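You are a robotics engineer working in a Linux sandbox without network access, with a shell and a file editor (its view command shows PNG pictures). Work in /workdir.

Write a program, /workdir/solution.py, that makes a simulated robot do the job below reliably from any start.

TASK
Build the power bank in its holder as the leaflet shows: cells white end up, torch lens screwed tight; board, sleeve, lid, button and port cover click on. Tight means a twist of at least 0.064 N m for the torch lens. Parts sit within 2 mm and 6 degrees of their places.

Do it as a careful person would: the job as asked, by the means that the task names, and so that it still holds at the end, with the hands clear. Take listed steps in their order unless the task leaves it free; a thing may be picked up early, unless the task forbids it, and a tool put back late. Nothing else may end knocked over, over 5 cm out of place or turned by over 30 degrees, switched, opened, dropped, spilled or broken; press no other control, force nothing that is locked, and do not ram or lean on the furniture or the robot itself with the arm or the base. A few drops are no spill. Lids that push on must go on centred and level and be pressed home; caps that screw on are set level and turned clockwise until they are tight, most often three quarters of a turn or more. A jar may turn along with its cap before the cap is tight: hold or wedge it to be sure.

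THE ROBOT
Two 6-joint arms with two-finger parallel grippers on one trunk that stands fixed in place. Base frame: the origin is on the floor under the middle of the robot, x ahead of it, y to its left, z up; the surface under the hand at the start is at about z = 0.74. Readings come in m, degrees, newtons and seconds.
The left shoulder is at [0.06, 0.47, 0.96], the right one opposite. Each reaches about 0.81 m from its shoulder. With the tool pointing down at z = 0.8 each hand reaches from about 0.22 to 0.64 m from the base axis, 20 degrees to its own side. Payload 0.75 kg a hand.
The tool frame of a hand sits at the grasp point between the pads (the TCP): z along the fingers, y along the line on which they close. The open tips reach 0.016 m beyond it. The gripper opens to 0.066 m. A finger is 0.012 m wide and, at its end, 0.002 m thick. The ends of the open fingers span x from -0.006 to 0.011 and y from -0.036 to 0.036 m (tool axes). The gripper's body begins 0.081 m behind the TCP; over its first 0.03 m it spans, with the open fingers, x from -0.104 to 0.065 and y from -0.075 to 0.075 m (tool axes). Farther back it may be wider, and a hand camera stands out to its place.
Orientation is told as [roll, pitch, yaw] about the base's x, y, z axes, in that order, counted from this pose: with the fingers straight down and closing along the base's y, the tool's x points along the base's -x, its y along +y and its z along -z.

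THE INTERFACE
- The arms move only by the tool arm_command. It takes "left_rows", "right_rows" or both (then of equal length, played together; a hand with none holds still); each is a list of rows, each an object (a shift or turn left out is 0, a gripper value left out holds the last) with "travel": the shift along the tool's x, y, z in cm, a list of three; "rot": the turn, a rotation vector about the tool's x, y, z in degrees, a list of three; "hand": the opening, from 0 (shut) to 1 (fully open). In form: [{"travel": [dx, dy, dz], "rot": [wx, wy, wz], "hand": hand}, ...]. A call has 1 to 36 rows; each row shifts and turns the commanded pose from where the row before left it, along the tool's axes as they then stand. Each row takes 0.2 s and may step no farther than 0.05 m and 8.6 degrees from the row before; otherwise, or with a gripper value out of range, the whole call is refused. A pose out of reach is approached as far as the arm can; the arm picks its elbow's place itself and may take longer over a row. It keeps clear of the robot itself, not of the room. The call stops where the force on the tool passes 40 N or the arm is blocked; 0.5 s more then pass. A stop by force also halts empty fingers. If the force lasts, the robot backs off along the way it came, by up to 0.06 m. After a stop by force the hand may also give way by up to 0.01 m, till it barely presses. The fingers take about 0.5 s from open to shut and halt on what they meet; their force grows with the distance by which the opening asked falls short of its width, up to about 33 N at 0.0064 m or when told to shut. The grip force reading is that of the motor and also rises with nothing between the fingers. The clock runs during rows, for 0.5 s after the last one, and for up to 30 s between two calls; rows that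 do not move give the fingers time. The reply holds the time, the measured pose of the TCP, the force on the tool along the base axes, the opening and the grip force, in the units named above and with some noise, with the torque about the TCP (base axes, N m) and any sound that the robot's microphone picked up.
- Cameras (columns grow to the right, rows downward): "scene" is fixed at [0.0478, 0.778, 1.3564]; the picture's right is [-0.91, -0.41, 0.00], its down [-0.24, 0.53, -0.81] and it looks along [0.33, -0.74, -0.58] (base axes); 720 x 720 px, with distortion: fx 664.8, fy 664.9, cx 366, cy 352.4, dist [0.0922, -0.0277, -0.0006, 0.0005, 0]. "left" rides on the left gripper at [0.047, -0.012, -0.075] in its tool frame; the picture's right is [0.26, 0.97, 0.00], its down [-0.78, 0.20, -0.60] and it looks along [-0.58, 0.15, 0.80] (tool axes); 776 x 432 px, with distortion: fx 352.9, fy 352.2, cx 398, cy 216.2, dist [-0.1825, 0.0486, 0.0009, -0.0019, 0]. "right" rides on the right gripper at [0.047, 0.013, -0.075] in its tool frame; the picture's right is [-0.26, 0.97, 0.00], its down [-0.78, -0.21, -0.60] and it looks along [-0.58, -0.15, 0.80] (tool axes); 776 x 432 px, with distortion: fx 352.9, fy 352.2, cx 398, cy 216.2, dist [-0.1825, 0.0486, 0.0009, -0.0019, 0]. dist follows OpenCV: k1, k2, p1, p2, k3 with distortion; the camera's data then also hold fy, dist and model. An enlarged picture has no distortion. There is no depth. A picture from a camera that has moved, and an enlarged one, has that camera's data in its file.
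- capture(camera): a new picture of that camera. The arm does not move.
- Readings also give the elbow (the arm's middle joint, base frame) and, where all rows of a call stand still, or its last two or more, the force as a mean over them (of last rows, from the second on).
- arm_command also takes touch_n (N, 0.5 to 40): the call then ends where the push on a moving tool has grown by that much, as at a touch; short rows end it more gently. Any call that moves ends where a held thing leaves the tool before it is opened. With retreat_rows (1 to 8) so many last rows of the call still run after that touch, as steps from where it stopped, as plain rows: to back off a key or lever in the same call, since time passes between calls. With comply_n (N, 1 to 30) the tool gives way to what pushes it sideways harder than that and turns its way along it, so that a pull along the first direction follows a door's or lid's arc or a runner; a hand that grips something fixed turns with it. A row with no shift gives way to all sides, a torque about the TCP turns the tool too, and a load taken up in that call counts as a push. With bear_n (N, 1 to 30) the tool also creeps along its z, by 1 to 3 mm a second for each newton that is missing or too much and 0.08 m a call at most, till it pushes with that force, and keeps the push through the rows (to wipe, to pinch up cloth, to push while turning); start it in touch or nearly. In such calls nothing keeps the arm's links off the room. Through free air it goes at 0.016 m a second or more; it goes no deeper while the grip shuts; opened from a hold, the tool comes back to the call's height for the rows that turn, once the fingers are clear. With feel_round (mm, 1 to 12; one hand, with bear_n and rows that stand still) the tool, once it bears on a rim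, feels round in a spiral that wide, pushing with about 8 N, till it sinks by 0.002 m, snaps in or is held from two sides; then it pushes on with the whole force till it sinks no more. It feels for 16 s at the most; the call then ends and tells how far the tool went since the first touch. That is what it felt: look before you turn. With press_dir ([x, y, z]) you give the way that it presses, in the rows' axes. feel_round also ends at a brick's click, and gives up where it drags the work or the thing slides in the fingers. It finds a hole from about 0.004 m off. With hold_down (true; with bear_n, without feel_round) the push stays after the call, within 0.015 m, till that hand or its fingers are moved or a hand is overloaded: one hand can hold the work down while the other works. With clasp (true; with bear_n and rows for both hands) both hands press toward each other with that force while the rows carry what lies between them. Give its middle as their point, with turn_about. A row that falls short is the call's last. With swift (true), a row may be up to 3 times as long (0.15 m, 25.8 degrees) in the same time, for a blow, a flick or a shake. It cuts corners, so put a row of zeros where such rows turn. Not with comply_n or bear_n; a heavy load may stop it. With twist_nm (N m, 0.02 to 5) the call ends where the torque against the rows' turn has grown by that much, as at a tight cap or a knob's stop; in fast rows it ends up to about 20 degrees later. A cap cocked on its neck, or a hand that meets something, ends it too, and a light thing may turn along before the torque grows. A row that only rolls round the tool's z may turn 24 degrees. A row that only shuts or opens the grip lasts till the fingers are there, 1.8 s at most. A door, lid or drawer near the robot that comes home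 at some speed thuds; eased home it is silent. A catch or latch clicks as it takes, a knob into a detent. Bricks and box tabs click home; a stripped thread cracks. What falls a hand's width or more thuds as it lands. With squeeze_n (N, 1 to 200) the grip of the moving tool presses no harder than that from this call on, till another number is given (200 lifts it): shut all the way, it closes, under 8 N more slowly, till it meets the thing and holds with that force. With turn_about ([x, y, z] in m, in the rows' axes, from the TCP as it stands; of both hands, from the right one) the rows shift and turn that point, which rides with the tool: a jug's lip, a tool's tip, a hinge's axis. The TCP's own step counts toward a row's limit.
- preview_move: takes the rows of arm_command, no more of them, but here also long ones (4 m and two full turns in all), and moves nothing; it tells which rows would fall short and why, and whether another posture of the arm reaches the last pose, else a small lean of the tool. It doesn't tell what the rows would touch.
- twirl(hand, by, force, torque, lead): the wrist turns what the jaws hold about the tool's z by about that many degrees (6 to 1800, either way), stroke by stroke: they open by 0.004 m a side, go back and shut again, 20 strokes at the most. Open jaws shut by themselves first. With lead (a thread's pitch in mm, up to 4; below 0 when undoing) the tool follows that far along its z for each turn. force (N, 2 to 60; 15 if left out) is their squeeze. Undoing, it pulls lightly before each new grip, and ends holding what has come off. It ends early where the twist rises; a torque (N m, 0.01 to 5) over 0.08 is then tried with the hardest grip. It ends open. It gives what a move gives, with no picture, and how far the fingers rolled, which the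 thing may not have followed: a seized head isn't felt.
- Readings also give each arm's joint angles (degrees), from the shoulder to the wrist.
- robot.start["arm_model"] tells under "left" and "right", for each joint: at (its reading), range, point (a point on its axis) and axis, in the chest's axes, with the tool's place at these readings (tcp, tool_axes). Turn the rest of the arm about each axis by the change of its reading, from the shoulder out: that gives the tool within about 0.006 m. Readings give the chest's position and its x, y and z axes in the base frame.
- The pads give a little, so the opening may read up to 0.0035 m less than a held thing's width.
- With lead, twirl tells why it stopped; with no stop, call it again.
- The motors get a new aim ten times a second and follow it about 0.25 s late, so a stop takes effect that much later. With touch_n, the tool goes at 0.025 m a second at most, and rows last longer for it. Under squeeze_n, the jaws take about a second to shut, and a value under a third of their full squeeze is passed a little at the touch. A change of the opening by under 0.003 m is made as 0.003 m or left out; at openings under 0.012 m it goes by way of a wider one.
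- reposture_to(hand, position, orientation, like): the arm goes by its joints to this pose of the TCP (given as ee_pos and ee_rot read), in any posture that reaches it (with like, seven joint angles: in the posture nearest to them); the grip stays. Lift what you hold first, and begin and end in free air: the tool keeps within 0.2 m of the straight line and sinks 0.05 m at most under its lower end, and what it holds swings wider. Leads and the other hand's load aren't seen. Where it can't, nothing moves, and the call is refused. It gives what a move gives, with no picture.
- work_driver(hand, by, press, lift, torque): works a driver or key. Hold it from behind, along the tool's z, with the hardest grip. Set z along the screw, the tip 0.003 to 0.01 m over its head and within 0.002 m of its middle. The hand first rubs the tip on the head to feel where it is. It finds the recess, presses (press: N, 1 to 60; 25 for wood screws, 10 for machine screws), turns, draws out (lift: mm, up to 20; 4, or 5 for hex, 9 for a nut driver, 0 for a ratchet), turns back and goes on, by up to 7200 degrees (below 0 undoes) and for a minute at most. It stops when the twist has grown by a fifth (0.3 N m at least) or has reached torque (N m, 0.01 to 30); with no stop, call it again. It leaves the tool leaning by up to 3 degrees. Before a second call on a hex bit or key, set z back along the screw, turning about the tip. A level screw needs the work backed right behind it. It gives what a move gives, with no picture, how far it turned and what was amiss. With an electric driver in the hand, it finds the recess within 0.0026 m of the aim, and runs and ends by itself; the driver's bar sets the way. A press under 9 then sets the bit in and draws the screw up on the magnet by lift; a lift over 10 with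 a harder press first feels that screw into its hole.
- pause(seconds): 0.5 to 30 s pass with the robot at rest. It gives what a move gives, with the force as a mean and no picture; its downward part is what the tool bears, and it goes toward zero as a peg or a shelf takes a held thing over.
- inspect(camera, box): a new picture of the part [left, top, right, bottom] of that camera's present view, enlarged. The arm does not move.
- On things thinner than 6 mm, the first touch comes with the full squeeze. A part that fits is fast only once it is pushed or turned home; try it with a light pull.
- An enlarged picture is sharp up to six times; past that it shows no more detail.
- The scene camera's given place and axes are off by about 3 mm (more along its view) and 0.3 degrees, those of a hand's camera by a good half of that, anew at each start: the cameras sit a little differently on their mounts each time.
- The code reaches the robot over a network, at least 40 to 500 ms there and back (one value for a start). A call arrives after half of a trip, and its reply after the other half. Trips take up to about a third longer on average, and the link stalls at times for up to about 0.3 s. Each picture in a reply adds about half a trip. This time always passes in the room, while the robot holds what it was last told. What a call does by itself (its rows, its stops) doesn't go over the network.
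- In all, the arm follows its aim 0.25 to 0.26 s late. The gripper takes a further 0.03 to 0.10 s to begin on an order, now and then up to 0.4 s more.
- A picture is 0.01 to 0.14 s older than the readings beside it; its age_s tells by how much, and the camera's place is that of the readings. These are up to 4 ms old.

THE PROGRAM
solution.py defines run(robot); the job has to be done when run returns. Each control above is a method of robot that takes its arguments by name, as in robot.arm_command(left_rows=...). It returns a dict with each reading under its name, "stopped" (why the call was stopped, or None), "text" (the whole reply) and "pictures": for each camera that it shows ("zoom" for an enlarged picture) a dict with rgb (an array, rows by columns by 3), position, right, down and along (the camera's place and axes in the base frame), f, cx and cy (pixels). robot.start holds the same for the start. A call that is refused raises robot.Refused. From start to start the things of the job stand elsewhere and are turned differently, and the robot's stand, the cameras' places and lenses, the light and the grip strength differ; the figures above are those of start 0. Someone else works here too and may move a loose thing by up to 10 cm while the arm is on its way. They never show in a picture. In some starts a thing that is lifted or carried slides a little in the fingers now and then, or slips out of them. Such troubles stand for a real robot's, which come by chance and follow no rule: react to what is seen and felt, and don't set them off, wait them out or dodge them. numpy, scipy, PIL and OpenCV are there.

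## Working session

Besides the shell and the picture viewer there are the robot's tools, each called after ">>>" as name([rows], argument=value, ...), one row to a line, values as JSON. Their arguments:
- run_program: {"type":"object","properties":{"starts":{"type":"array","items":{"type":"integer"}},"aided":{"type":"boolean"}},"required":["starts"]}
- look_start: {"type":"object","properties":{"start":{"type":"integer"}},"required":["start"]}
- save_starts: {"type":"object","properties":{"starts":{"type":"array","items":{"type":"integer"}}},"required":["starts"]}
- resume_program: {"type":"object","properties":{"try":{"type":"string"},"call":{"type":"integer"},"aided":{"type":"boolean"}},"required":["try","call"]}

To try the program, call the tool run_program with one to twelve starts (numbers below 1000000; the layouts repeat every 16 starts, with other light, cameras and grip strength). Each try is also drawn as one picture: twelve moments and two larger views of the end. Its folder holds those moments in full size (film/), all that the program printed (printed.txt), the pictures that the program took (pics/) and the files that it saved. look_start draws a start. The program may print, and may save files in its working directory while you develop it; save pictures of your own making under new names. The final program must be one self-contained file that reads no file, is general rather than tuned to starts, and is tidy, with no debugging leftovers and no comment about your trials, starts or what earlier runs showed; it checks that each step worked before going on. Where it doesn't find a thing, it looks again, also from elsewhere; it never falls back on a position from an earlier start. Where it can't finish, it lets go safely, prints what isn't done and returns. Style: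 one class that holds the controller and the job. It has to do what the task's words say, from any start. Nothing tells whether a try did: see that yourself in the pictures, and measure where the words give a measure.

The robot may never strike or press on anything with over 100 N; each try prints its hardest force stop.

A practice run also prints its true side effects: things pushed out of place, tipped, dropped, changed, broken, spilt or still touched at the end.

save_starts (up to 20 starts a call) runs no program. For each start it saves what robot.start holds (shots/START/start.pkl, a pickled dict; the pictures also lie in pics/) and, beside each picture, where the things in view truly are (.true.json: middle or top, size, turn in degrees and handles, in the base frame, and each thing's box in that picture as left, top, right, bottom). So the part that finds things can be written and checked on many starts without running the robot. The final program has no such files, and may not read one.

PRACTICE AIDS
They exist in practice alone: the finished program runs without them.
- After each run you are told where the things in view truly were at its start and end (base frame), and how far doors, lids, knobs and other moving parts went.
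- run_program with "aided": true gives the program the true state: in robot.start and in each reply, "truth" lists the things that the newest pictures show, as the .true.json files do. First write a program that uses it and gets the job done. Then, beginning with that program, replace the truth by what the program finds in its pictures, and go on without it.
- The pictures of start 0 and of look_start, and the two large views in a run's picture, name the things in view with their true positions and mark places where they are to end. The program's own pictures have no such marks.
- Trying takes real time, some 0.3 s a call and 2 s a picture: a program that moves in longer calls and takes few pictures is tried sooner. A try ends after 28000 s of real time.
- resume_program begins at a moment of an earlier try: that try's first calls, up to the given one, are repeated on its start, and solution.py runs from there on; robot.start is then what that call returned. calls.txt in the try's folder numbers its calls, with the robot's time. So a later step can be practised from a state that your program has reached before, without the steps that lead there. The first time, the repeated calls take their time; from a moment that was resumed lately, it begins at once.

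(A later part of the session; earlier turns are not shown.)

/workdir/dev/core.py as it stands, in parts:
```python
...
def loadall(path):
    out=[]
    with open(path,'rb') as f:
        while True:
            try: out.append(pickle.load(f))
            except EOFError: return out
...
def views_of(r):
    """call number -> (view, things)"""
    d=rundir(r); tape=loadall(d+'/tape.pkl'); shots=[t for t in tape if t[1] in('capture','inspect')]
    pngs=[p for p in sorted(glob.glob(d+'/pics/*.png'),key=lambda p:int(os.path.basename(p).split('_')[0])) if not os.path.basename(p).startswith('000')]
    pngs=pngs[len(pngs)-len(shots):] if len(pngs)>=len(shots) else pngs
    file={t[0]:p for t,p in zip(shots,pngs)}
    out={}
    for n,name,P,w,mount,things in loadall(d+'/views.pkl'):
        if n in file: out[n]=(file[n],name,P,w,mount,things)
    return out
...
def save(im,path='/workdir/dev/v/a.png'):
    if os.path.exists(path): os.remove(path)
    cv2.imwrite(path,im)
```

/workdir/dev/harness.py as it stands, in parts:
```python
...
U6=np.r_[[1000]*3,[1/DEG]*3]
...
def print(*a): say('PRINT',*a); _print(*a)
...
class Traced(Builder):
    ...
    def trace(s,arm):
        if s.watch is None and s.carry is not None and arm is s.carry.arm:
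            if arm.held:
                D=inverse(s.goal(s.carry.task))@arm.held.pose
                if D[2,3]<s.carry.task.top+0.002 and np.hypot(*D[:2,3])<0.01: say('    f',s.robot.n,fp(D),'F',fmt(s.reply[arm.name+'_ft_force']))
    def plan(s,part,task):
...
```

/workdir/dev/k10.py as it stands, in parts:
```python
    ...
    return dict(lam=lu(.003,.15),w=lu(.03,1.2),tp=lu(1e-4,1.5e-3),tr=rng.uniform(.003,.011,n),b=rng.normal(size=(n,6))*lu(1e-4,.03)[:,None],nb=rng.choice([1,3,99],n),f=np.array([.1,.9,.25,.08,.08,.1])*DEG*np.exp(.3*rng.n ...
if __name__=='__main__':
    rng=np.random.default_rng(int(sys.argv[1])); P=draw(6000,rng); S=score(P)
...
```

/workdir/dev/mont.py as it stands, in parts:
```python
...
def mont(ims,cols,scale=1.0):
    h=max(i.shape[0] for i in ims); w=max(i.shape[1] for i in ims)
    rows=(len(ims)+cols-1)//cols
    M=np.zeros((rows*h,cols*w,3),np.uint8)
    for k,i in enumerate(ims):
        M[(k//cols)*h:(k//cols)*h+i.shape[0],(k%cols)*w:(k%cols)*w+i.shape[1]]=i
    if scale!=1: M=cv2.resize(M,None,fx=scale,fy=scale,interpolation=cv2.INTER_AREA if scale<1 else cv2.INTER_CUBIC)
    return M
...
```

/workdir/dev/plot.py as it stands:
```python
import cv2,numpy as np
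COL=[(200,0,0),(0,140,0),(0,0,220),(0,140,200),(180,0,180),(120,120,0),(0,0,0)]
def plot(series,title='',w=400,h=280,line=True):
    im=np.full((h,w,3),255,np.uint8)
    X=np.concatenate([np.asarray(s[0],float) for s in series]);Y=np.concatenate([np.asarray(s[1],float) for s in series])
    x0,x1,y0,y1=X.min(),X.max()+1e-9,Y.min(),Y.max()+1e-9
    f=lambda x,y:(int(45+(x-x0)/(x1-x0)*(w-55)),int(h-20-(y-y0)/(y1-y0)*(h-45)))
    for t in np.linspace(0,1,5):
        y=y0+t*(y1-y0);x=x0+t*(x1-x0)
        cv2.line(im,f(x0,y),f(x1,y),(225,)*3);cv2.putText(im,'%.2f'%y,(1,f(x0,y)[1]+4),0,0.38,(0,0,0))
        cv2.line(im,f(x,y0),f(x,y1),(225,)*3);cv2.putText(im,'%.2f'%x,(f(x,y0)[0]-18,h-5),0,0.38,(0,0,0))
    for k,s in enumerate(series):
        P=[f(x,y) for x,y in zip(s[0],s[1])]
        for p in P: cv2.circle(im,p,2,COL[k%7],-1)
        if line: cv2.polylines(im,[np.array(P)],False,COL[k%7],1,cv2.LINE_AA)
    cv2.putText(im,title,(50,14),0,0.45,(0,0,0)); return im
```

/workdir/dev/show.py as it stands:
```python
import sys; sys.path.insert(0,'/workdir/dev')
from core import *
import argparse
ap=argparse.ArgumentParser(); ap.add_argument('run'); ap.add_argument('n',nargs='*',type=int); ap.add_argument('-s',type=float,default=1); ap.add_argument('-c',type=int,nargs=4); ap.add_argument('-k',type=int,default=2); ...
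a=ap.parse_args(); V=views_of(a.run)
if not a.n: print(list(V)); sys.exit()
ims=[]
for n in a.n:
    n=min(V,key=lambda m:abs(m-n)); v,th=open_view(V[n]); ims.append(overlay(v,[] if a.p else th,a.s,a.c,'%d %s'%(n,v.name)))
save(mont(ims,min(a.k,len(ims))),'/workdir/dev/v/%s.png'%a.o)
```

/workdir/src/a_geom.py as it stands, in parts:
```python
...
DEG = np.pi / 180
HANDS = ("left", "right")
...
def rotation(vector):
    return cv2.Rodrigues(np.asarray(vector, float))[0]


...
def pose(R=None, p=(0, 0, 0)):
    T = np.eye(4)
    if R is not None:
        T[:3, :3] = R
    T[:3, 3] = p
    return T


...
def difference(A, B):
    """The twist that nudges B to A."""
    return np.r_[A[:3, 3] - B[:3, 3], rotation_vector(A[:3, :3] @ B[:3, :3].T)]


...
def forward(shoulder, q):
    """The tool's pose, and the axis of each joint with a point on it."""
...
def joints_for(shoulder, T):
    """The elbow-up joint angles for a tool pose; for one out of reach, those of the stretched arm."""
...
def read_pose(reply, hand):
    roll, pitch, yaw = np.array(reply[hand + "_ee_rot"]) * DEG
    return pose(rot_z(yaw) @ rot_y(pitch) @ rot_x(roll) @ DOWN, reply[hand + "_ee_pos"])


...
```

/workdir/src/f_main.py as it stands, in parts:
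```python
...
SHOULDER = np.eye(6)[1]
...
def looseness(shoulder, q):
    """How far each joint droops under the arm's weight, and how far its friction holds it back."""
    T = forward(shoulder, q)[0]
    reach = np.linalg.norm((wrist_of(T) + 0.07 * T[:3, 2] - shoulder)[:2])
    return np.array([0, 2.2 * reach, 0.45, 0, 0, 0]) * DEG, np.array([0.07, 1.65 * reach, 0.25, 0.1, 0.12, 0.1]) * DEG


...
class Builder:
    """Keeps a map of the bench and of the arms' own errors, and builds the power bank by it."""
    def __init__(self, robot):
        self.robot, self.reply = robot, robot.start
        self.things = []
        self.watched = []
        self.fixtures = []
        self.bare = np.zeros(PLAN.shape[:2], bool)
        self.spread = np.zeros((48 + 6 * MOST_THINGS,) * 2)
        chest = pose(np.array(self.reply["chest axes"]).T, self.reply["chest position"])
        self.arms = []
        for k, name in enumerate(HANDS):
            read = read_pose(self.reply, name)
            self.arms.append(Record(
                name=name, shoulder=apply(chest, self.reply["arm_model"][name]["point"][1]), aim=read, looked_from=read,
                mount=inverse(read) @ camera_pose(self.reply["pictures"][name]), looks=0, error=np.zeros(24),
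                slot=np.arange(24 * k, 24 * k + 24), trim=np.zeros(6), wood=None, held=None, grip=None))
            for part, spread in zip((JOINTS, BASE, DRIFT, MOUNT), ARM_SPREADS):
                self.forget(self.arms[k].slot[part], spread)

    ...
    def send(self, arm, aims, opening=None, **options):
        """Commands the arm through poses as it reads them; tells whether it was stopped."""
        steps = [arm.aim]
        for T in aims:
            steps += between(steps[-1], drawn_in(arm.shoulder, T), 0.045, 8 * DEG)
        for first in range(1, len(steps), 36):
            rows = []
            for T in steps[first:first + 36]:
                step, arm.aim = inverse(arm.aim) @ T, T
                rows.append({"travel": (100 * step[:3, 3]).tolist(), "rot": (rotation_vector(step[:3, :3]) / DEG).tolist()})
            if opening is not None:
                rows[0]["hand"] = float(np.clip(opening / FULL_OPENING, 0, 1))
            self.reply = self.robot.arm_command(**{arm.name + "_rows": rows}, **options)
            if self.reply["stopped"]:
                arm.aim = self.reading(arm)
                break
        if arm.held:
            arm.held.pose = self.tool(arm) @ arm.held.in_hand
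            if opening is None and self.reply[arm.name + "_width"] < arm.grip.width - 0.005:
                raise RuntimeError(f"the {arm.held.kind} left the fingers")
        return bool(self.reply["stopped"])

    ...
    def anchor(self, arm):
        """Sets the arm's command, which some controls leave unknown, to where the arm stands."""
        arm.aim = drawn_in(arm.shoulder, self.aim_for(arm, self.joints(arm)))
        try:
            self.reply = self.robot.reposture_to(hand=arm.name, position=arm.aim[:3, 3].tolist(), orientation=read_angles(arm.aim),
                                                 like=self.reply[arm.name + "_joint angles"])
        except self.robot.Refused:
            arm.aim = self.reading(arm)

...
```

```bash
cd /workdir; cut -c1-200 runs/026_start16/log.txt | grep -v " look " | head -150
```

```text
48 62s SURVEY deep[348 190] blue[338 -59] red[426 -57] holder[476  99] shallow[ 321 -336] rack[516 343] sleeve[ 534 -286] lid[ 420 -218] board[514 -55] cell[354 298] cell[377 129] cell[345 424] cell[5
48 62s PLAN blue [338.3 -58.7 750.9 0.1 0.1 91.4] left direct cost 1.7 lean -8 at [-15.0 0.0 0.1] cpu 0.3
63 127s steer [1.1 -0.3 2.3 -0.3 -0.1 -0.0] [0.9 -0.2 2.2 -0.3 -0.1 -0.0] [-0.4 2.1 -2.1 0.3 0.3 -0.1] [0.2 -0.2 1.0 -0.1 0.0 0.1]
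64 128s attach blue width 41.7 33.4
86 169s steer [-1.9 0.5 -2.0 0.3 0.3 0.2] [0.3 -1.8 1.3 -0.2 -0.4 -0.0] [-0.9 -1.0 0.6 -0.0 0.0 0.0] [1.3 -0.3 0.4 -0.1 -0.2 -0.1] [1.0 -0.4 1.3 -0.0 0.0 -0.2] [-0.1 0.6 0.7 -0.2 -0.1 0.3] [-1.5 2.2 -
    f 87 [-0.7 0.6 12.5 0.0 0.0 -179.7] F [0.9 -1.0 1.3]
89 172s REL blue [0.3 -0.9 -1.4 -0.0 -0.4 0.2] sd [0.0 0.1 0.2 0.2 0.4 0.1]
89 172s PLAN deep [348.9 189.9 740.1 -0.1 0.1 2.5] left direct cost 0.8 lean 0 at [0.0 0.0 18.7] cpu 0.3
102 198s steer [-2.6 1.7 -2.5 0.3 0.2 0.0] [-1.8 0.1 -2.1 0.1 0.3 -0.2] [-0.5 -0.3 0.9 -0.0 -0.1 -0.2]
103 200s attach deep width 42.8 33.4
113 218s steer [2.4 1.8 2.4 -0.3 -0.3 0.2] [0.0 0.0 1.9 0.0 0.1 0.1]
    f 114 [-0.5 -1.7 6.2 -0.1 -0.0 -0.2] F [-2.7 1.0 3.4]
    f 115 [-0.4 -0.6 6.4 0.1 -0.2 0.0] F [0.6 -1.1 4.0]
    f 116 [-2.0 0.3 6.8 -0.1 -0.0 -0.1] F [-1.7 1.9 5.5]
    f 117 [-0.5 2.2 6.9 -0.0 -0.0 0.4] F [-2.7 2.5 5.0]
    f 118 [-1.7 -0.4 6.8 -0.0 0.1 0.1] F [-1.9 2.3 3.1]
122 234s steer [2.2 0.9 1.2 -0.3 -0.4 0.4] [0.7 -0.5 0.4 0.1 0.1 0.0]
    f 123 [-0.3 -1.7 4.1 -0.3 0.2 -0.1] F [-1.9 0.9 1.3]
    f 124 [0.3 -1.3 -0.2 -0.2 0.2 0.3] F [-3.0 2.1 1.3]
    f 125 [1.0 -0.3 -0.3 0.0 -0.1 0.3] F [-1.1 1.9 0.8]
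127 241s REL deep [-0.2 -0.2 -0.1 -0.1 0.3 0.2] sd [0.1 0.1 0.2 0.1 0.3 0.0]
127 241s PLAN cell [548.6 150.2 739.5 -0.0 -0.0 -7.4] left direct cost 0.6 lean -8 at [0.0 0.0 59.9] cpu 0.3
137 260s steer [0.3 0.3 -1.8 0.0 0.0 -0.1] [-0.8 0.4 1.5 -0.1 -0.1 -0.2] [-0.6 -0.3 -2.5 0.0 0.5 0.1] [1.7 0.0 0.0 0.2 -0.1 -0.0] [-0.2 0.9 -1.7 0.3 0.1 0.1] [1.7 -0.8 3.5 -0.1 -0.3 0.2]
138 262s attach cell width 16.8 32.8
149 278s steer [1.5 -2.2 1.1 -0.4 -0.4 0.0] [-1.4 -0.2 0.3 -0.0 0.2 0.1] [-0.2 0.5 -1.3 0.2 0.0 0.1]
    f 150 [-0.9 -0.1 20.3 -0.4 0.4 75.5] F [-2.6 1.9 0.3]
    f 151 [0.4 0.5 14.3 0.1 0.0 75.2] F [3.0 -1.8 -0.8]
    f 152 [0.4 0.5 14.3 0.1 0.0 75.2] F [-0.8 0.6 0.8]
154 285s REL cell [-0.3 -0.8 0.6 -0.7 0.2 -0.0] sd [0.8 0.5 0.9 0.4 0.7 1.5]
154 285s PLAN cell [377.4 128.7 740.2 0.0 -0.1 3.3] left direct cost 0.5 lean -8 at [0.0 0.0 59.9] cpu 0.4
161 299s steer [-2.3 3.6 -0.8 0.2 0.2 -0.4] [-1.5 2.2 -0.7 -0.0 0.1 0.1] [-0.6 1.2 -1.0 0.1 0.3 0.1]
162 301s attach cell width 16.8 33.3
173 320s steer [2.0 -3.8 3.6 -0.2 -0.5 -0.2] [-0.1 -2.9 0.2 -0.3 -0.2 0.1] [-1.5 0.0 0.5 0.1 -0.0 -0.0]
    f 174 [0.4 -1.0 21.4 0.1 0.1 61.0] F [0.0 -0.8 0.0]
    f 175 [0.5 -1.1 13.5 0.1 -0.0 61.1] F [0.3 -0.4 0.2]
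    f 176 [1.0 -1.4 13.1 0.0 -0.2 61.0] F [0.4 1.1 0.8]
178 326s REL cell [-0.6 -1.0 0.9 -0.4 0.2 -0.0] sd [0.5 0.8 0.9 0.7 0.4 1.5]
178 326s PLAN cell [499.5 306.2 743.2 -0.4 0.1 3.9] left direct cost 0.7 lean 0 at [0.0 0.0 59.7] cpu 0.5
185 341s steer [-2.3 2.3 -2.2 0.2 0.3 -0.2] [-0.5 1.5 -1.1 0.2 0.4 -0.1] [0.8 0.5 0.0 -0.1 -0.1 0.1]
186 342s attach cell width 16.8 33.4
197 361s steer [-1.7 -2.1 1.6 -0.3 -0.1 -0.2] [0.7 -1.1 0.1 0.0 0.2 0.0] [-0.0 1.3 -1.6 0.2 0.0 -0.1]
    f 198 [-0.0 -1.9 21.3 0.0 0.1 44.2] F [0.4 0.5 0.5]
    f 199 [-0.3 -1.2 10.3 -0.4 0.4 44.2] F [-1.8 1.4 0.0]
    f 200 [0.5 -0.6 10.0 -0.3 0.2 44.1] F [-3.4 2.9 -0.1]
202 369s REL cell [-0.8 -0.3 1.0 -0.2 0.4 -0.0] sd [0.3 0.8 0.9 0.7 0.3 1.5]
202 369s PLAN cell [537.8 307.6 743.2 0.1 -0.5 3.7] left direct cost 0.3 lean 0 at [0.0 0.0 59.7] cpu 0.4
209 383s steer [1.6 1.0 -0.2 0.3 -0.1 0.1] [1.5 0.3 0.7 -0.1 -0.3 0.1] [0.4 0.6 0.2 0.0 -0.1 0.2]
210 384s attach cell width 16.8 32.7
221 402s steer [-2.5 -2.4 -0.9 -0.1 0.2 -0.2] [0.5 -1.5 2.9 -0.4 -0.2 -0.2] [-0.1 0.5 -1.4 0.1 0.2 0.0]
    f 222 [-0.6 -0.9 20.8 -0.2 0.2 60.1] F [-2.0 2.2 -0.1]
    f 223 [0.2 -0.3 11.9 -0.2 0.2 60.0] F [-0.5 0.3 1.0]
    f 224 [1.0 -0.7 10.4 -0.3 0.0 60.0] F [-2.0 2.2 0.4]
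226 409s REL cell [-0.8 -0.1 1.0 -0.3 0.5 -0.0] sd [0.3 0.8 0.9 0.7 0.3 1.5]
226 409s PLAN cell [355.0 297.9 739.7 0.2 -0.1 -0.6] left direct cost 0.2 lean 8 at [0.0 0.0 59.9] cpu 0.5
233 425s steer [-2.7 2.4 -1.1 0.2 0.4 -0.1] [-1.9 1.6 -0.8 0.2 0.3 -0.1] [-1.0 1.1 -0.5 0.1 -0.0 0.2]
234 426s attach cell width 16.8 33.5
245 447s steer [1.7 -2.8 2.9 -0.4 -0.5 -0.0] [0.3 -0.8 2.2 -0.3 -0.4 -0.1] [0.0 -0.8 -0.5 -0.0 0.0 -0.1]
    f 246 [-1.3 -1.1 20.8 -0.2 0.1 28.4] F [-2.9 2.7 0.4]
    f 247 [-0.3 -0.4 11.6 -0.2 0.1 28.4] F [-0.6 0.4 0.3]
    f 248 [0.2 0.2 10.7 -0.1 0.0 28.3] F [-0.2 1.0 0.3]
250 454s REL cell [-0.4 -0.3 0.6 -0.2 0.1 -0.0] sd [0.3 0.6 1.0 0.6 0.3 1.5]
250 454s PLAN cell [496.0 342.7 744.4 -0.3 0.5 0.7] left direct cost 0.6 lean -8 at [0.0 0.0 59.9] cpu 0.5
258 472s steer [-0.8 1.9 -1.9 0.2 0.4 0.2] [1.8 1.0 0.4 -0.1 -0.2 0.3] [-2.0 0.2 -1.6 0.2 0.4 -0.0] [0.0 -0.5 0.7 0.1 -0.2 -0.0]
259 474s attach cell width 16.8 33.2
270 494s steer [0.4 -1.6 0.4 -0.3 -0.0 -0.1] [-1.3 0.3 1.5 -0.1 0.2 -0.3] [1.5 -0.5 -0.4 0.0 -0.2 0.3]
    f 271 [1.0 1.3 22.1 0.0 0.1 105.3] F [0.3 -0.3 0.5]
    f 272 [-1.3 0.7 20.9 -0.1 0.1 105.4] F [-2.7 2.2 0.0]
    f 273 [-0.7 -0.3 11.1 -0.1 0.1 105.9] F [0.6 -1.1 0.9]
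    f 274 [-2.2 -0.9 7.7 -0.0 0.3 105.8] F [1.7 -1.6 0.7]
276 504s REL cell [-0.2 -1.5 1.0 -0.5 -0.1 0.0] sd [0.8 0.3 0.9 0.2 0.7 1.5]
276 504s PLAN cell [535.8 343.0 742.8 -0.6 -1.2 -11.4] left direct cost 1.2 lean 0 at [0.0 0.0 59.7] cpu 0.4
286 526s steer [-2.0 -0.9 -3.2 0.1 0.5 -0.4] [1.4 -0.1 -0.3 0.2 0.0 -0.4] [1.3 -0.6 1.8 -0.2 -0.4 0.1] [-2.3 0.9 -3.1 0.2 0.5 0.3] [1.1 -0.0 1.7 -0.2 -0.4 -0.1] [0.7 0.1 1.6 -0.1 -0.4 -0.1]
287 528s attach cell width 16.8 33.4
297 544s steer [-2.0 1.9 2.5 0.0 0.2 -0.0] [0.2 0.1 1.7 -0.2 -0.2 0.2]
    f 298 [-1.5 1.3 22.1 -0.3 0.3 74.7] F [-2.8 1.9 0.4]
   ! 299 ['the left tool went since the first touch: [-0.0001, 0.0008, -0.0002]']
FEEL 18.6 s
    f 299 [0.6 2.2 10.3 0.3 -0.4 74.4] F [3.3 -5.7 6.8]
    f 300 [0.1 0.8 10.2 0.1 -0.3 74.4] F [3.1 -3.1 -0.2]
    f 301 [-0.1 0.0 10.7 0.1 -0.3 74.3] F [3.8 -4.1 1.9]
303 570s REL cell [-1.0 -0.6 1.8 -0.3 0.1 -0.0] sd [0.6 0.6 1.0 0.5 0.6 1.5]
303 570s PLAN cell [531.3 379.6 744.6 -0.2 1.2 -13.7] left direct cost 1.3 lean 0 at [0.0 0.0 59.7] cpu 0.4
313 590s steer [3.5 -1.0 -1.3 0.1 -0.0 -0.0] [3.3 -1.1 -2.5 0.1 -0.1 0.2] [1.6 -1.1 0.4 -0.0 -0.1 0.2] [-1.6 -0.3 -0.3 -0.1 0.0 -0.2] [-2.1 -0.2 -1.7 0.1 0.6 -0.2] [-1.3 -0.4 -1.8 0.1 0.2 0.2]
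314 592s attach cell width 16.8 32.9
325 611s steer [3.1 0.8 2.6 -0.2 -0.4 0.1] [0.6 1.7 -0.2 0.2 0.2 0.1] [1.2 0.4 1.2 -0.2 -0.2 0.2]
    f 326 [0.1 0.2 22.2 -0.2 0.2 74.9] F [-0.3 0.4 6.2]
    f 327 [-0.7 0.3 22.5 -0.1 0.1 75.1] F [-0.7 0.2 2.2]
    f 328 [-0.8 -0.8 20.2 -0.2 0.2 75.0] F [0.4 -0.8 1.4]
    f 329 [-0.8 -0.7 11.5 -0.3 0.3 74.9] F [-1.3 0.5 0.1]
    f 330 [-0.7 -0.1 10.2 -0.1 0.1 75.0] F [0.5 -0.6 -0.1]
332 622s REL cell [-1.1 -0.4 1.5 -0.1 0.1 -0.0] sd [0.6 0.6 1.0 0.5 0.5 1.5]
332 622s PLAN cell [533.4 416.1 743.1 0.1 -0.1 1.7] left direct cost 1.1 lean 0 at [0.0 0.0 59.7] cpu 0.4
337 632s steer [0.4 -1.1 -1.0 -0.0 0.1 -0.2]
338 634s attach cell width 16.8 33.0
347 648s steer [0.3 0.6 1.5 -0.1 -0.1 0.3]
    f 348 [0.9 1.2 23.4 0.1 0.1 30.5] F [-0.3 0.5 1.1]
   ! 349 ['the left tool went since the first touch: [0.0001, -0.0003, -0.0223]', 'stopped in row 3 (left hand): it sank and bears again, or is held from two sides; the commanded pose is now the measu
FEEL 4.3 s
    f 349 [1.0 0.6 -0.5 0.1 -0.0 30.8] F [-1.1 0.8 6.3]
    f 350 [1.0 0.5 -0.4 0.1 -0.0 30.8] F [-1.0 0.7 0.1]
    f 351 [1.7 -0.1 0.1 -0.0 -0.1 30.7] F [1.4 -0.5 -1.6]
353 659s REL cell [-0.4 -0.4 1.9 -0.0 0.0 0.0] sd [0.6 0.5 0.9 0.5 0.5 1.5]
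353 659s PLAN cell [345.0 423.3 739.9 0.1 0.1 -5.7] left direct cost 1.3 lean 0 at [0.0 0.0 59.7] cpu 0.5
359 673s steer [-1.5 0.3 -1.3 0.1 0.2 -0.1] [-1.1 0.3 -0.4 0.1 -0.0 0.1]
360 675s attach cell width 16.8 32.9
370 693s steer [2.3 -1.3 1.7 -0.4 -0.2 -0.2] [-0.1 0.9 -0.1 -0.1 0.1 -0.1]
    f 371 [-0.8 -1.1 20.9 -0.4 0.3 30.6] F [-1.3 1.1 0.4]
    f 372 [-0.2 -0.6 11.6 -0.1 0.1 30.7] F [0.0 -0.8 1.5]
    f 373 [-0.5 -0.6 10.4 -0.2 -0.1 30.6] F [0.9 -0.3 0.7]
375 700s REL cell [-0.9 -0.5 1.1 -0.2 0.2 -0.0] sd [0.6 0.6 1.0 0.5 0.5 1.5]
375 700s PLAN shallow [320.9 -335.2 740.7 -0.2 0.2 109.3] right direct cost 5.2 lean 40 at [30.0 0.0 7.4] cpu 0.3
388 740s steer [1.2 1.8 2.0 0.2 0.3 -0.0] [0.6 0.0 1.0 0.1 0.1 -0.1]
389 742s attach shallow width 43.1 33.2
399 762s steer [1.6 0.4 2.0 0.3 -0.2 0.2] [2.4 0.9 2.7 0.3 0.1 -0.1] [4.7 2.0 1.7 0.2 -0.4 -0.1]
    f 400 [-0.9 -0.2 6.9 -0.0 -0.0 179.9] F [-0.8 -0.7 6.6]
    f 401 [0.0 0.4 6.3 0.0 0.1 -179.9] F [3.4 3.6 8.7]
    f 402 [0.8 0.9 6.5 -0.1 0.2 179.8] F [-2.1 -2.3 7.9]
    f 403 [0.3 0.8 6.1 0.1 -0.2 -179.9] F [-3.1 -2.9 5.9]
    f 404 [0.4 0.3 5.2 -0.2 -0.2 179.5] F [2.0 1.1 5.5]
    f 405 [0.6 1.2 -0.9 -0.3 -0.0 179.6] F [0.0 -2.2 4.3]
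    f 406 [3.4 -0.0 -10.7 -0.5 -0.7 179.6] F [1.7 0.7 0.2]
408 777s REL shallow [-0.2 0.6 -0.5 0.1 -0.1 -0.1] sd [0.1 0.1 0.2 0.2 0.4 0.1]
408 777s PLAN red [425.8 -57.3 751.0 -0.0 0.4 91.3] left direct cost 4.8 lean 24 at [5.0 0.0 7.3] cpu 0.2
420 814s steer [0.6 -1.1 1.1 -0.1 -0.2 0.1]
421 815s attach red width 10.9 33.5
430 831s steer [-1.4 -0.6 1.8 0.0 0.2 0.2] [-1.2 -0.3 -0.6 -0.1 -0.0 -0.2] [-0.8 -0.8 -1.5 0.0 0.3 -0.1]
    f 431 [-0.6 -0.2 -0.3 -0.0 -0.1 -179.8] F [-3.6 2.0 4.3]
    f 432 [0.8 -0.1 -0.0 -0.2 -0.2 179.9] F [-1.0 1.6 3.2]
    f 433 [-0.2 -1.1 -0.3 -0.2 0.0 179.8] F [-3.0 2.3 4.4]
    f 434 [0.2 0.0 -0.2 -0.2 0.0 -179.8] F [-2.5 2.6 5.2]
    f 435 [0.4 0.3 -0.5 -0.2 0.0 -179.8] F [-3.2 1.9 5.2]
437 842s REL red [-0.1 0.5 0.4 0.2 0.4 0.0] sd [0.0 0.0 0.2 0.3 0.5 0.1]
437 842s PLAN board [513.8 -55.2 746.8 -0.1 -0.4 -88.7] right direct cost 6.6 lean -40 at [30.0 0.0 4.0] cpu 0.4
453 884s steer [1.6 1.6 2.9 0.1 -0.4 -0.2] [1.0 1.7 2.4 0.2 -0.4 0.0] [1.8 0.8 2.6 0.0 -0.4 -0.2] [-0.6 -1.4 -1.8 -0.1 0.2 0.2] [0.4 -1.2 0.4 0.1 -0.1 -0.1]
454 885s attach board width 36.7 32.5
463 902s steer [1.9 1.1 3.5 0.5 -0.3 0.3] [2.5 1.3 4.2 0.5 -0.3 -0.3] [1.7 1.2 2.7 0.1 -0.4 -0.1]
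    f 464 [1.3 -0.5 0.9 -0.3 -0.2 -0.1] F [-2.2 -0.9 3.7]
    f 465 [1.2 -0.8 0.7 -0.4 -0.3 -0.2] F [-0.2 -0.5 5.8]
    f 466 [1.7 -0.8 0.6 -0.4 -0.3 -0.3] F [-0.7 0.7 6.4]
    f 467 [0.4 -0.1 0.1 -0.3 -0.7 -0.4] F [-3.3 -3.9 7.3]
    f 468 [0.7 -0.7 -2.0 -0.5 -1.1 -0.7] F [-2.5 -2.1 15.3]
    f 469 [1.3 -0.3 -2.9 -0.2 -1.7 -0.7] F [2.9 4.0 23.4]
   ! 470 ['heard: snap']
    f 470 [2.5 -0.9 -4.7 0.5 -2.9 -0.6] F [-2.4 -0.9 30.9]
    f 471 [2.4 -0.6 -3.1 0.3 -3.4 -0.9] F [-1.3 -0.1 4.4]
    f 473 [2.4 -0.2 -0.1 -0.9 -0.0 -1.9] F [-3.7 -4.5 -0.3]
475 920s REL board [0.3 0.1 0.2 -0.1 -0.1 -0.7] sd [0.0 0.3 0.2 0.1 0.2 0.1]
475 920s FIN board True [0.3 0.1 0.2 -0.1 -0.1 -0.7]
475 920s PLAN sleeve [532.9 -286.2 740.6 -0.2 0.0 12.8] right relay [312.5 80.0 740.0 0.0 0.0 75.0] cost 8.4 lean -8 at [-15.0 0.0 75.9] cpu 1.3
483 940s steer [0.7 1.9 6.0 0.7 -0.5 0.8] [-0.7 1.6 1.0 0.3 0.1 0.3] [1.4 1.2 3.9 0.3 -0.6 0.4] [-1.2 0.1 -0.8 -0.1 0.1 0.1]
```

```bash
cd /workdir; for d in runs/026_* runs/021_*; do echo $d $(ls -l --time-style=+%T $d/log.txt $d/film.png $d/ck_blue.pkl $d/ck_end.pkl 2>/dev/null | awk '{print $6}') pics $(ls $d/pics/*.png | wc -l) first $(ls -l --time-style=+%T $d/pics/*.png | awk '{print $6}' | sort | sed -n '1p;$p'); done; cut -c1-200 runs/026_start16/log.txt | sed -n '/PLAN sleeve/,$p' | head -120
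```

```text
runs/026_start16 15:30:44 16:00:23 00:00:00 16:00:23 pics 205 first 00:00:00 00:00:00
runs/026_start18 15:30:28 15:36:21 00:00:00 15:36:21 pics 101 first 00:00:00 00:00:00
runs/026_start29 15:30:39 15:34:52 00:00:00 15:34:52 pics 81 first 00:00:00 00:00:00
runs/026_start30 15:30:42 15:48:40 00:00:00 15:48:40 pics 159 first 00:00:00 00:00:00
runs/021_start16 14:10:57 14:18:25 00:00:00 14:18:25 pics 96 first 00:00:00 00:00:00
runs/021_start18 14:10:55 14:38:39 00:00:00 14:38:39 pics 221 first 00:00:00 00:00:00
runs/021_start19 14:11:07 14:29:29 00:00:00 14:29:29 pics 139 first 00:00:00 00:00:00
runs/021_start24 14:10:38 14:23:11 00:00:00 14:23:11 pics 121 first 00:00:00 00:00:00
runs/021_start29 14:11:12 14:21:58 00:00:00 14:21:58 pics 134 first 00:00:00 00:00:00
runs/021_start30 14:11:13 14:18:54 00:00:00 14:18:54 pics 103 first 00:00:00 00:00:00
475 920s PLAN sleeve [532.9 -286.2 740.6 -0.2 0.0 12.8] right relay [312.5 80.0 740.0 0.0 0.0 75.0] cost 8.4 lean -8 at [-15.0 0.0 75.9] cpu 1.3
477 929s look r sleeve:364/0.80/2 
479 931s look r sleeve:397/0.80/2 
483 940s steer [0.7 1.9 6.0 0.7 -0.5 0.8] [-0.7 1.6 1.0 0.3 0.1 0.3] [1.4 1.2 3.9 0.3 -0.6 0.4] [-1.2 0.1 -0.8 -0.1 0.1 0.1]
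484 942s attach sleeve width 50.7 33.2
486 944s look r sleeve:333/0.78/0 hand[0.3 -0.3 0.4 -0.1 -0.1 0.2]
488 950s look r deep?:104/0.36/1 shallow?:42/0.36/1 sleeve:335/0.74/0 hand[0.3 -0.3 0.4 -0.1 -0.1 0.2]
490 953s look r deep?:64/0.36/1 sleeve:335/0.77/0 hand[0.2 -0.3 0.4 -0.1 -0.1 0.2]
492 955s look r deep?:49/0.41/3 sleeve:335/0.78/0 hand[0.2 -0.3 0.4 -0.1 -0.1 0.2]
494 960s steer [0.3 0.2 2.5 0.4 -0.0 0.0] [-0.4 -0.5 0.0 -0.0 0.2 0.1]
    f 495 [-1.0 1.1 0.0 0.0 0.3 -0.1] F [-1.7 -3.9 5.2]
    f 496 [-2.4 1.0 -4.8 0.1 0.7 -0.1] F [-1.6 -4.5 0.3]
498 965s look r deep?:69/0.36/3 sleeve:380/0.78/0 
498 965s REL sleeve [-0.1 0.1 0.4 0.2 0.2 -0.1] sd [0.3 0.1 0.2 0.1 0.2 0.0]
498 965s PLAN sleeve [312.4 79.9 740.4 -0.2 0.3 74.9] left direct cost 0.6 lean -8 at [0.0 0.0 75.9] cpu 0.8
502 983s look l sleeve:99/1.00/2 
504 988s look l shallow?:32/0.19/1 sleeve:313/0.77/1 
506 991s look l sleeve:323/0.78/2 
511 1002s steer [-1.5 2.4 -0.2 0.1 0.3 -0.1] [-0.5 1.7 0.7 0.0 0.0 -0.2] [1.8 -0.7 0.6 -0.3 -0.3 0.1] [0.1 0.2 -2.5 0.2 0.1 0.1] [0.0 0.2 -0.6 0.2 -0.1 0.2]
512 1003s attach sleeve width 50.7 32.5
514 1005s look l shallow?:32/0.19/0 sleeve:277/0.71/0 hand[0.6 0.3 0.1 -0.0 0.0 -0.0]
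516 1011s look l shallow?:55/0.31/0 sleeve:278/0.70/0 hand[0.6 0.4 0.1 -0.1 -0.0 0.0]
518 1013s look l shallow?:49/0.24/1 sleeve:278/0.69/0 hand[0.6 0.4 0.1 -0.1 -0.0 0.0]
521 1020s steer [-1.9 -1.3 -3.0 0.0 0.3 -0.1] [-3.9 -0.5 -2.3 0.1 0.6 -0.2] [-0.2 -0.7 4.8 -0.2 -0.4 -0.1]
    f 522 [-0.7 -0.3 65.0 -0.2 0.1 -180.0] F [-0.5 -0.5 3.6]
524 1024s look l sleeve:280/0.64/9 board?:97/0.38/1 hand[0.5 0.2 -2.6 0.3 1.3 0.3]
527 1031s steer [-18.5 0.4 -21.7 1.6 2.9 0.1] [-18.3 0.7 -21.3 1.7 2.8 -0.0] [-17.8 0.8 -21.2 1.7 2.7 -0.3]
534 1043s look l sleeve?:265/0.51/9 board?:110/0.18/1 hand[0.5 0.2 -2.6 0.3 1.3 0.3]
537 1050s steer [-12.8 4.7 -19.2 2.3 2.7 0.2] [-9.6 4.2 -18.7 1.9 2.0 0.3] [-10.6 3.6 -18.2 1.6 1.9 0.2]
544 1062s look l sleeve:273/0.59/1 board?:134/0.19/4 hand[0.2 0.2 -3.2 0.3 1.9 0.7]
547 1069s steer [-14.6 2.6 -15.3 1.6 2.9 0.4] [-14.1 0.9 -13.6 1.4 2.3 0.3] [-13.8 -0.6 -13.2 1.1 1.9 0.4]
554 1080s look l sleeve?:267/0.50/6 board?:130/0.12/1 hand[0.2 0.2 -3.2 0.3 1.9 0.7]
557 1087s steer [-13.4 1.1 -12.8 1.5 2.5 0.0] [-13.9 0.5 -11.9 1.4 2.3 0.1] [-13.9 -1.2 -10.6 1.1 2.0 0.7]
PRINT Trying again: the sleeve doesn't go in.
565 1105s look l deep?:152/0.06/0 shallow?:98/0.04/0 board?:206/0.01/0 
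567 1108s look l deep?:144/0.08/1 red?:34/0.18/0 shallow?:98/0.17/6 board?:199/0.18/3 
569 1111s look l board?:141/0.00/0 
571 1116s look l deep?:40/0.07/0 
573 1118s look l  
575 1120s look l deep?:101/0.06/0 
577 1122s look l deep?:165/0.08/0 shallow?:83/0.04/0 board?:168/0.05/0 
579 1124s look l board?:129/0.06/0 
581 1126s look l  
583 1130s look l  
585 1132s look l red?:33/0.21/1 shallow?:69/0.01/0 board?:206/0.04/0 
587 1134s look l deep?:145/0.14/0 red?:34/0.12/0 shallow?:98/0.03/0 board?:206/0.09/0 
589 1136s look l deep?:148/0.13/0 red?:44/0.23/1 shallow?:98/0.02/0 board?:206/0.07/1 
591 1138s look l deep?:149/0.15/1 red?:51/0.18/0 shallow?:98/0.01/0 board?:207/0.04/1 
594 1147s look r  
596 1150s look r  
598 1152s look r  
600 1154s look r deep?:53/0.09/1 
602 1156s look r  
604 1158s look r  
606 1161s look r  
608 1163s look r deep?:46/0.20/0 shallow?:81/0.10/0 board?:202/0.07/0 
610 1165s look r deep?:147/0.20/0 shallow?:60/0.15/1 
612 1168s look r  
614 1170s look r deep?:73/0.18/0 shallow?:35/0.09/0 board?:60/0.18/0 
614 1170s SURVEY deep[476 100] blue[476 100] red[477 100] holder[475  99] shallow[476 100] rack[508 344] lid[ 419 -218] board[477 100] cell[486 142] cell[488  80] cell[466 143] cell[466 121] cell[486 
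617 1185s look l deep?:184/0.17/0 red?:31/0.06/0 shallow?:76/0.08/0 board?:174/0.03/0 
619 1188s look l deep?:134/0.20/0 red?:31/0.16/0 shallow?:57/0.09/0 board?:142/0.08/0 
621 1190s look l deep?:92/0.24/0 red?:26/0.27/0 shallow?:37/0.03/0 board?:73/0.11/0 
623 1192s look l deep?:162/0.17/2 shallow?:42/0.05/0 
625 1194s look l deep?:123/0.12/0 red?:38/0.13/0 shallow?:82/0.02/0 board?:197/0.06/0 
627 1196s look l  
629 1199s look l shallow?:28/0.00/0 board?:151/0.00/0 
631 1202s look l deep?:194/0.27/1 shallow?:99/0.02/0 board?:206/0.05/0 
633 1204s look l deep?:179/0.22/3 shallow?:71/0.01/0 board?:99/0.10/0 
635 1206s look l deep?:118/0.29/2 shallow?:54/0.02/0 board?:127/0.04/0 
637 1208s look l deep?:152/0.28/0 shallow?:43/0.07/0 board?:141/0.08/0 
640 1219s look r  
642 1222s look r  
644 1224s look r  
646 1226s look r  
648 1228s look r deep?:111/0.14/0 shallow?:38/0.11/0 cell?:28/0.07/0 
650 1230s look r  
652 1233s look r board?:150/0.01/0 
654 1235s look r deep?:169/0.15/1 shallow?:81/0.06/0 board?:110/0.05/0 
656 1238s look r deep?:87/0.25/1 shallow?:41/0.02/0 board?:100/0.10/0 
658 1240s look r deep?:132/0.22/1 shallow?:65/0.02/0 board?:178/0.11/2 
660 1242s look r deep?:184/0.22/1 red?:29/0.03/0 shallow?:83/0.04/1 board?:206/0.07/0 
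660 1242s SURVEY deep[476 100] blue[476 100] red[477 100] holder[476  99] shallow[476 100] rack[508 344] lid[ 419 -218] board[477 100] cell[486 142] cell[488  80] cell[466 143] cell[466 121] cell[486 
Traceback (most recent call last):
  File "solution.py", line 1617, in install
    self.seat(carry)
    ~~~~~~~~~^^^^^^^
  File "solution.py", line 1561, in seat
    self.enter(carry, rim)
    ~~~~~~~~~~^^^^^^^^^^^^
  File "solution.py", line 1767, in enter
    if carry.part.kind!='cell' or s.turn%2: return _enter(s,carry,rim)
                                                   ~~~~~~^^^^^^^^^^^^^
  File "solution.py", line 1526, in enter
    raise RuntimeError(f"the {carry.part.kind} doesn't go in")
RuntimeError: the sleeve doesn't go in

During handling of the above exception, another exception occurred:

Traceback (most recent call last):
  File "solution.py", line 1760, in run
    try: s.build()
         ~~~~~~~^^
  File "solution.py", line 1679, in build
    self.install(kind, base, at)
    ~~~~~~~~~~~~^^^^^^^^^^^^^^^^
  File "solution.py", line 1747, in install
    s.checkpoint(kind); super().install(kind,*a)
                        ~~~~~~~~~~~~~~~^^^^^^^^^
  File "solution.py", line 1627, in install
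    self.recover(part)
    ~~~~~~~~~~~~^^^^^^
  File "solution.py", line 1597, in recover
    self.search(part.kind, part.pose[:3, 3])
    ~~~~~~~~~~~^^^^^^^^^^^^^^^^^^^^^^^^^^^^^
  File "solution.py", line 1175, in search
    raise LookupError(f"the {kind} is nowhere to be seen")
LookupError: the sleeve is nowhere to be seen

left err [0.4 0.4 0.5 -1.3 -0.2 -3.3] [-0.4 1.4 1.2 -0.2 -0.5 0.0] [0.1 -0.1 -0.1 -0.0 -0.0 0.0] [-0.2 0.7 -2.6 -0.1 -0.1 -0.0]
```

```bash
cd /workdir; python3 dev/show.py runs/026_start16 502 506 518 524 -k 2
```

```text
(no output)
```

View /workdir/dev/v/a.png

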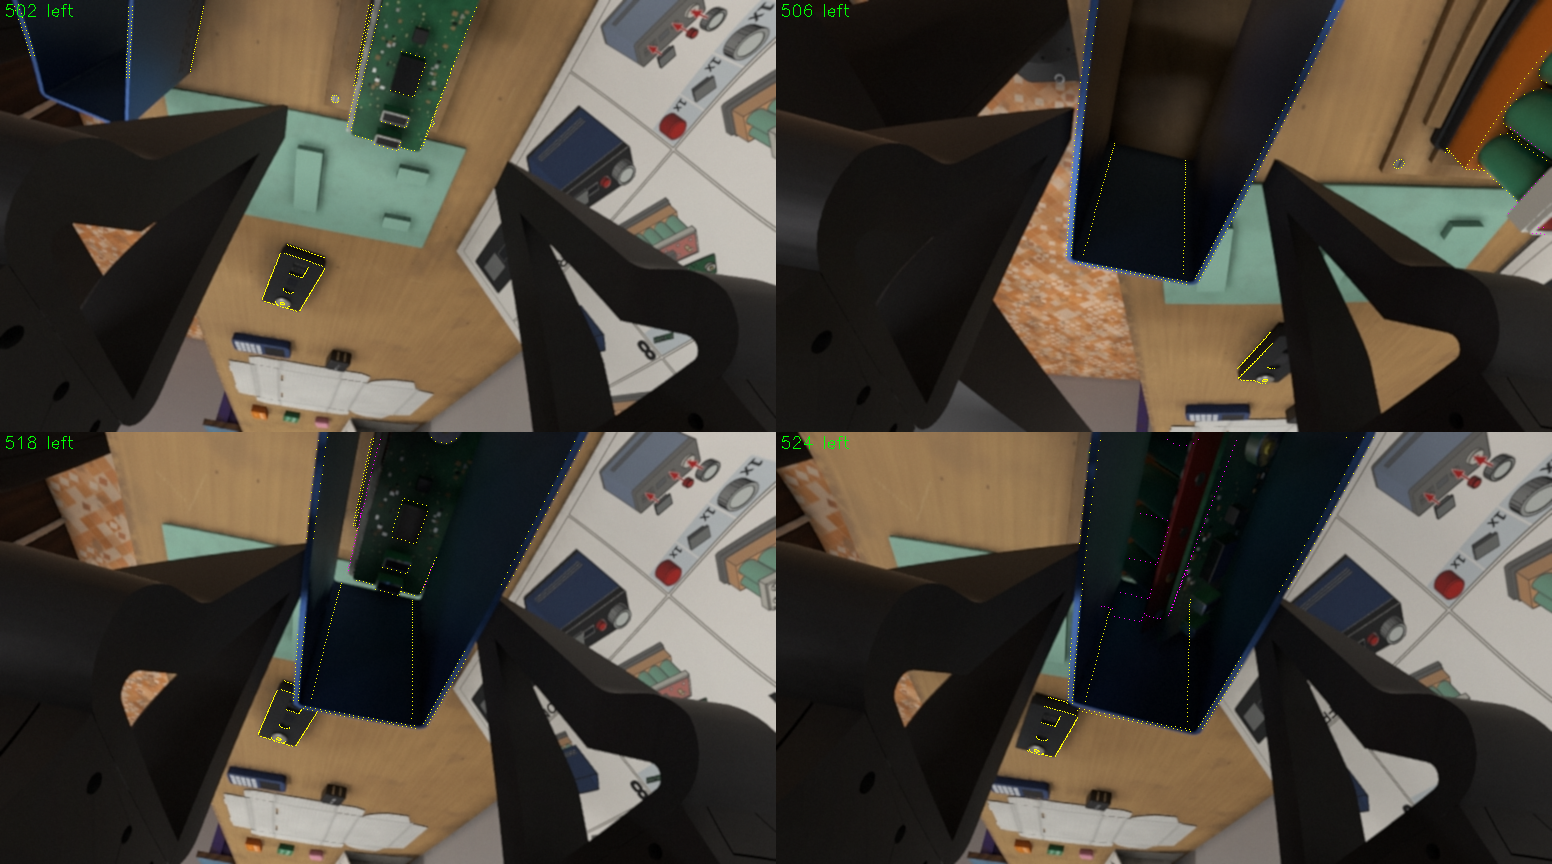

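```bash
cd /workdir; cat > dev/k12.py <<'E'
import sys; sys.path.insert(0,'/workdir/dev')
from core import *
from plot import plot
def calls(d):
    tape=loadall(d+'/tape.pkl'); st=tape[0][3]; b=Builder(Record(start=st)); aim={}; out=[]; last=st
    for n,name,kw,r in tape[1:]:
        if name=='reposture_to': h=kw['hand']; aim[h]=read_pose({h+'_ee_pos':kw['position'],h+'_ee_rot':kw['orientation']},h)
        if name=='arm_command':
            h='left' if 'left_rows' in kw else 'right'; sh=b.arms[HANDS.index(h)].shoulder; qs=[joints_for(sh,aim[h])]
            for row in kw[h+'_rows']:
                aim[h]=aim[h]@pose(rotation(np.array(row.get('rot',[0,0,0]))*DEG),np.array(row.get('travel',[0,0,0]))/100); qs.append(joints_for(sh,aim[h]))
            out.append(Record(n=n,h=h,sh=sh,qs=np.array(qs),q0=joints_for(sh,read_pose(last,h)),q=joints_for(sh,read_pose(r,h)),r=r,kw=kw))
            if r['stopped']: aim[h]=read_pose(r,h)
        if name!='capture': last=r
    return out
def is_tap(c): return len(c.qs)==7 and np.abs(c.qs[1:,[0,2,3,4,5]]-c.qs[-1,[0,2,3,4,5]]).max()<0.05*DEG and c.qs[-1,1]-c.qs[1,1]>DEG
if __name__=='__main__':
  rows=[]
  for d in sys.argv[1:]:
    C=calls(d); seq=[]
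    for a,c in zip(C,C[1:]):
        if is_tap(c) and is_tap(a) and c.n==a.n+1 and abs(c.r[c.h+'_ft_force'][2])<2.5 and abs(a.r[c.h+'_ft_force'][2])<2.5:
            rows.append(np.r_[(c.qs[-1]-a.qs[-1]),(c.q-a.q),c.q-c.qs[-1]-looseness(c.sh,c.q)[0],a.q-a.qs[-1]-looseness(c.sh,c.q)[0],c.q[2]]/DEG)
  R=np.array(rows); print(len(R)); print('mean e',R[:,12:18].mean(0),'sd e',R[:,12:18].std(0),'sd diff/1.41',(R[:,12:18]-R[:,18:24]).std(0)/1.41); print(np.corrcoef((R[:,12:18]-R[:,18:24]).T))
  ims=[plot([(R[:,j],R[:,6+j])],'j%d dq vs daim'%j,w=440,h=330,line=False) for j in range(6)]
  ims+=[plot([(R[:,12+a],R[:,12+b])],'e%d vs e%d'%(b,a),w=440,h=330,line=False) for a,b in((2,1),(2,4))]+[plot([(R[:,24],R[:,14])],'e2 vs q2',w=440,h=330,line=False)]
  save(mont(ims,3))
E
python3 dev/k12.py runs/026_*
```

```text
157
mean e [-0.06 -0.81  0.2   0.07 -0.34 -0.11] sd e [0.12 0.32 0.61 0.16 0.38 0.25] sd diff/1.41 [0.04 0.17 0.25 0.09 0.19 0.14]
[[ 1.   -0.06  0.06 -0.22 -0.07  0.29]
 [-0.06  1.   -0.73 -0.04  0.67  0.03]
 [ 0.06 -0.73  1.    0.07 -0.7  -0.07]
 [-0.22 -0.04  0.07  1.   -0.02 -0.55]
 [-0.07  0.67 -0.7  -0.02  1.    0.05]
 [ 0.29  0.03 -0.07 -0.55  0.05  1.  ]]
```

View /workdir/dev/v/a.png

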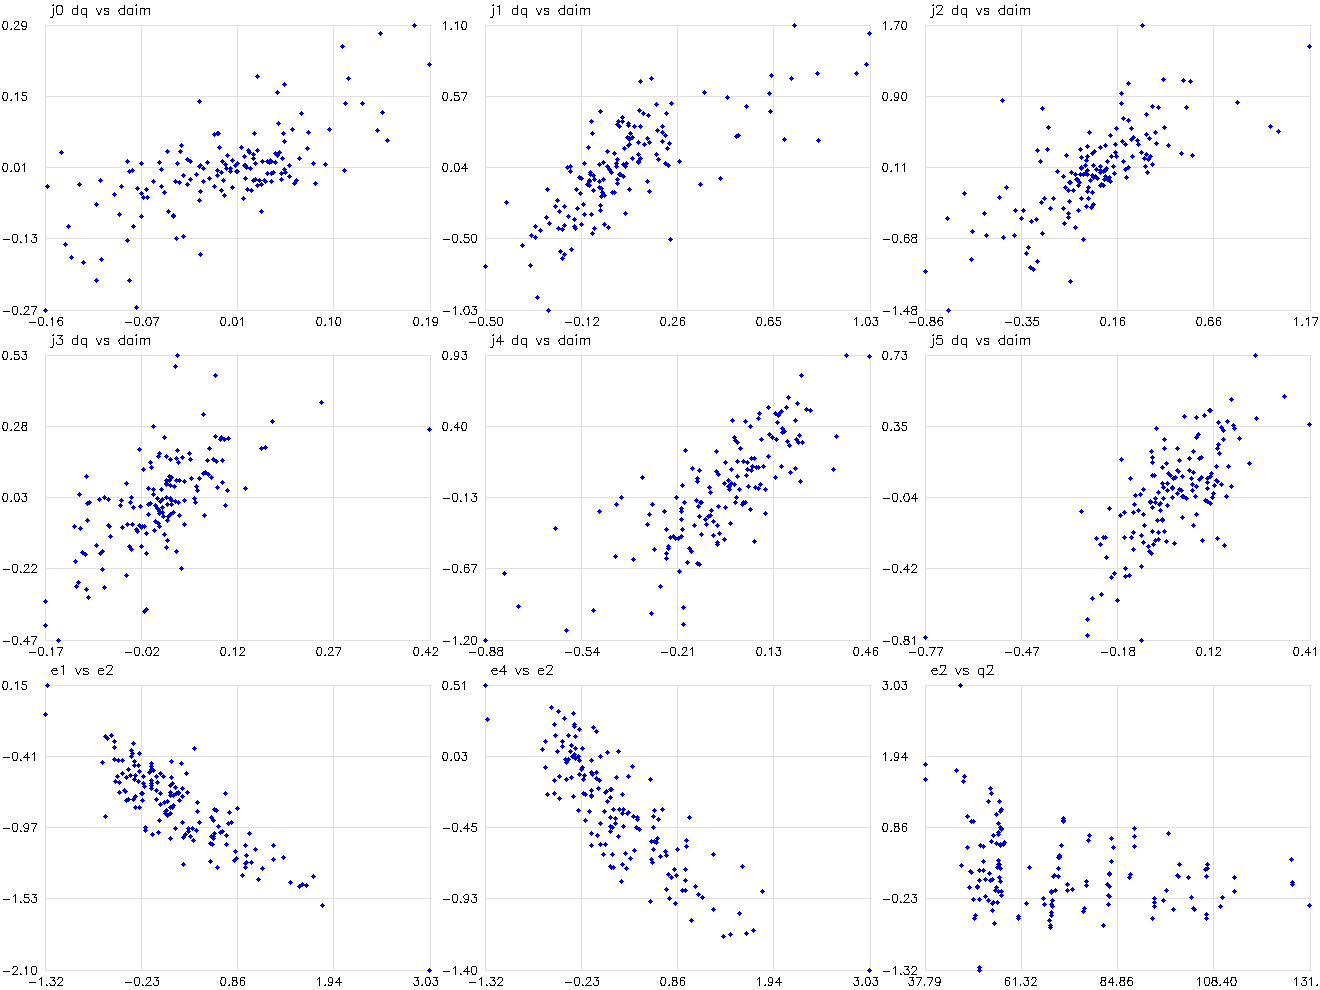

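```bash
cd /workdir; cat > dev/k13.py <<'E'
import sys; sys.path.insert(0,'/workdir/dev')
from k12 import *
ims=[]
for d in sys.argv[1:]:
    C=[c for c in calls(d) if is_tap(c) and abs(c.r[c.h+'_ft_force'][2])<2.5 and c.h=='left']
    n=np.array([c.n for c in C]); E=[]
    for c in C:
        dr,fr=looseness(c.sh,c.q); A=forward(c.sh,c.qs[-1]+dr-fr*SHOULDER)[0]; E.append(difference(forward(c.sh,c.q)[0],A)*U6)
    E=np.array(E)
    ims+=[plot([(n,E[:,j]) for j in range(3)],'xyz',w=660,h=330,line=False),plot([(n,E[:,j]) for j in range(3,6)],'rot',w=660,h=330,line=False)]
save(mont(ims,2))
E
python3 dev/k13.py runs/026_start16 runs/026_start30 runs/026_start18
```

```text
(no output)
```

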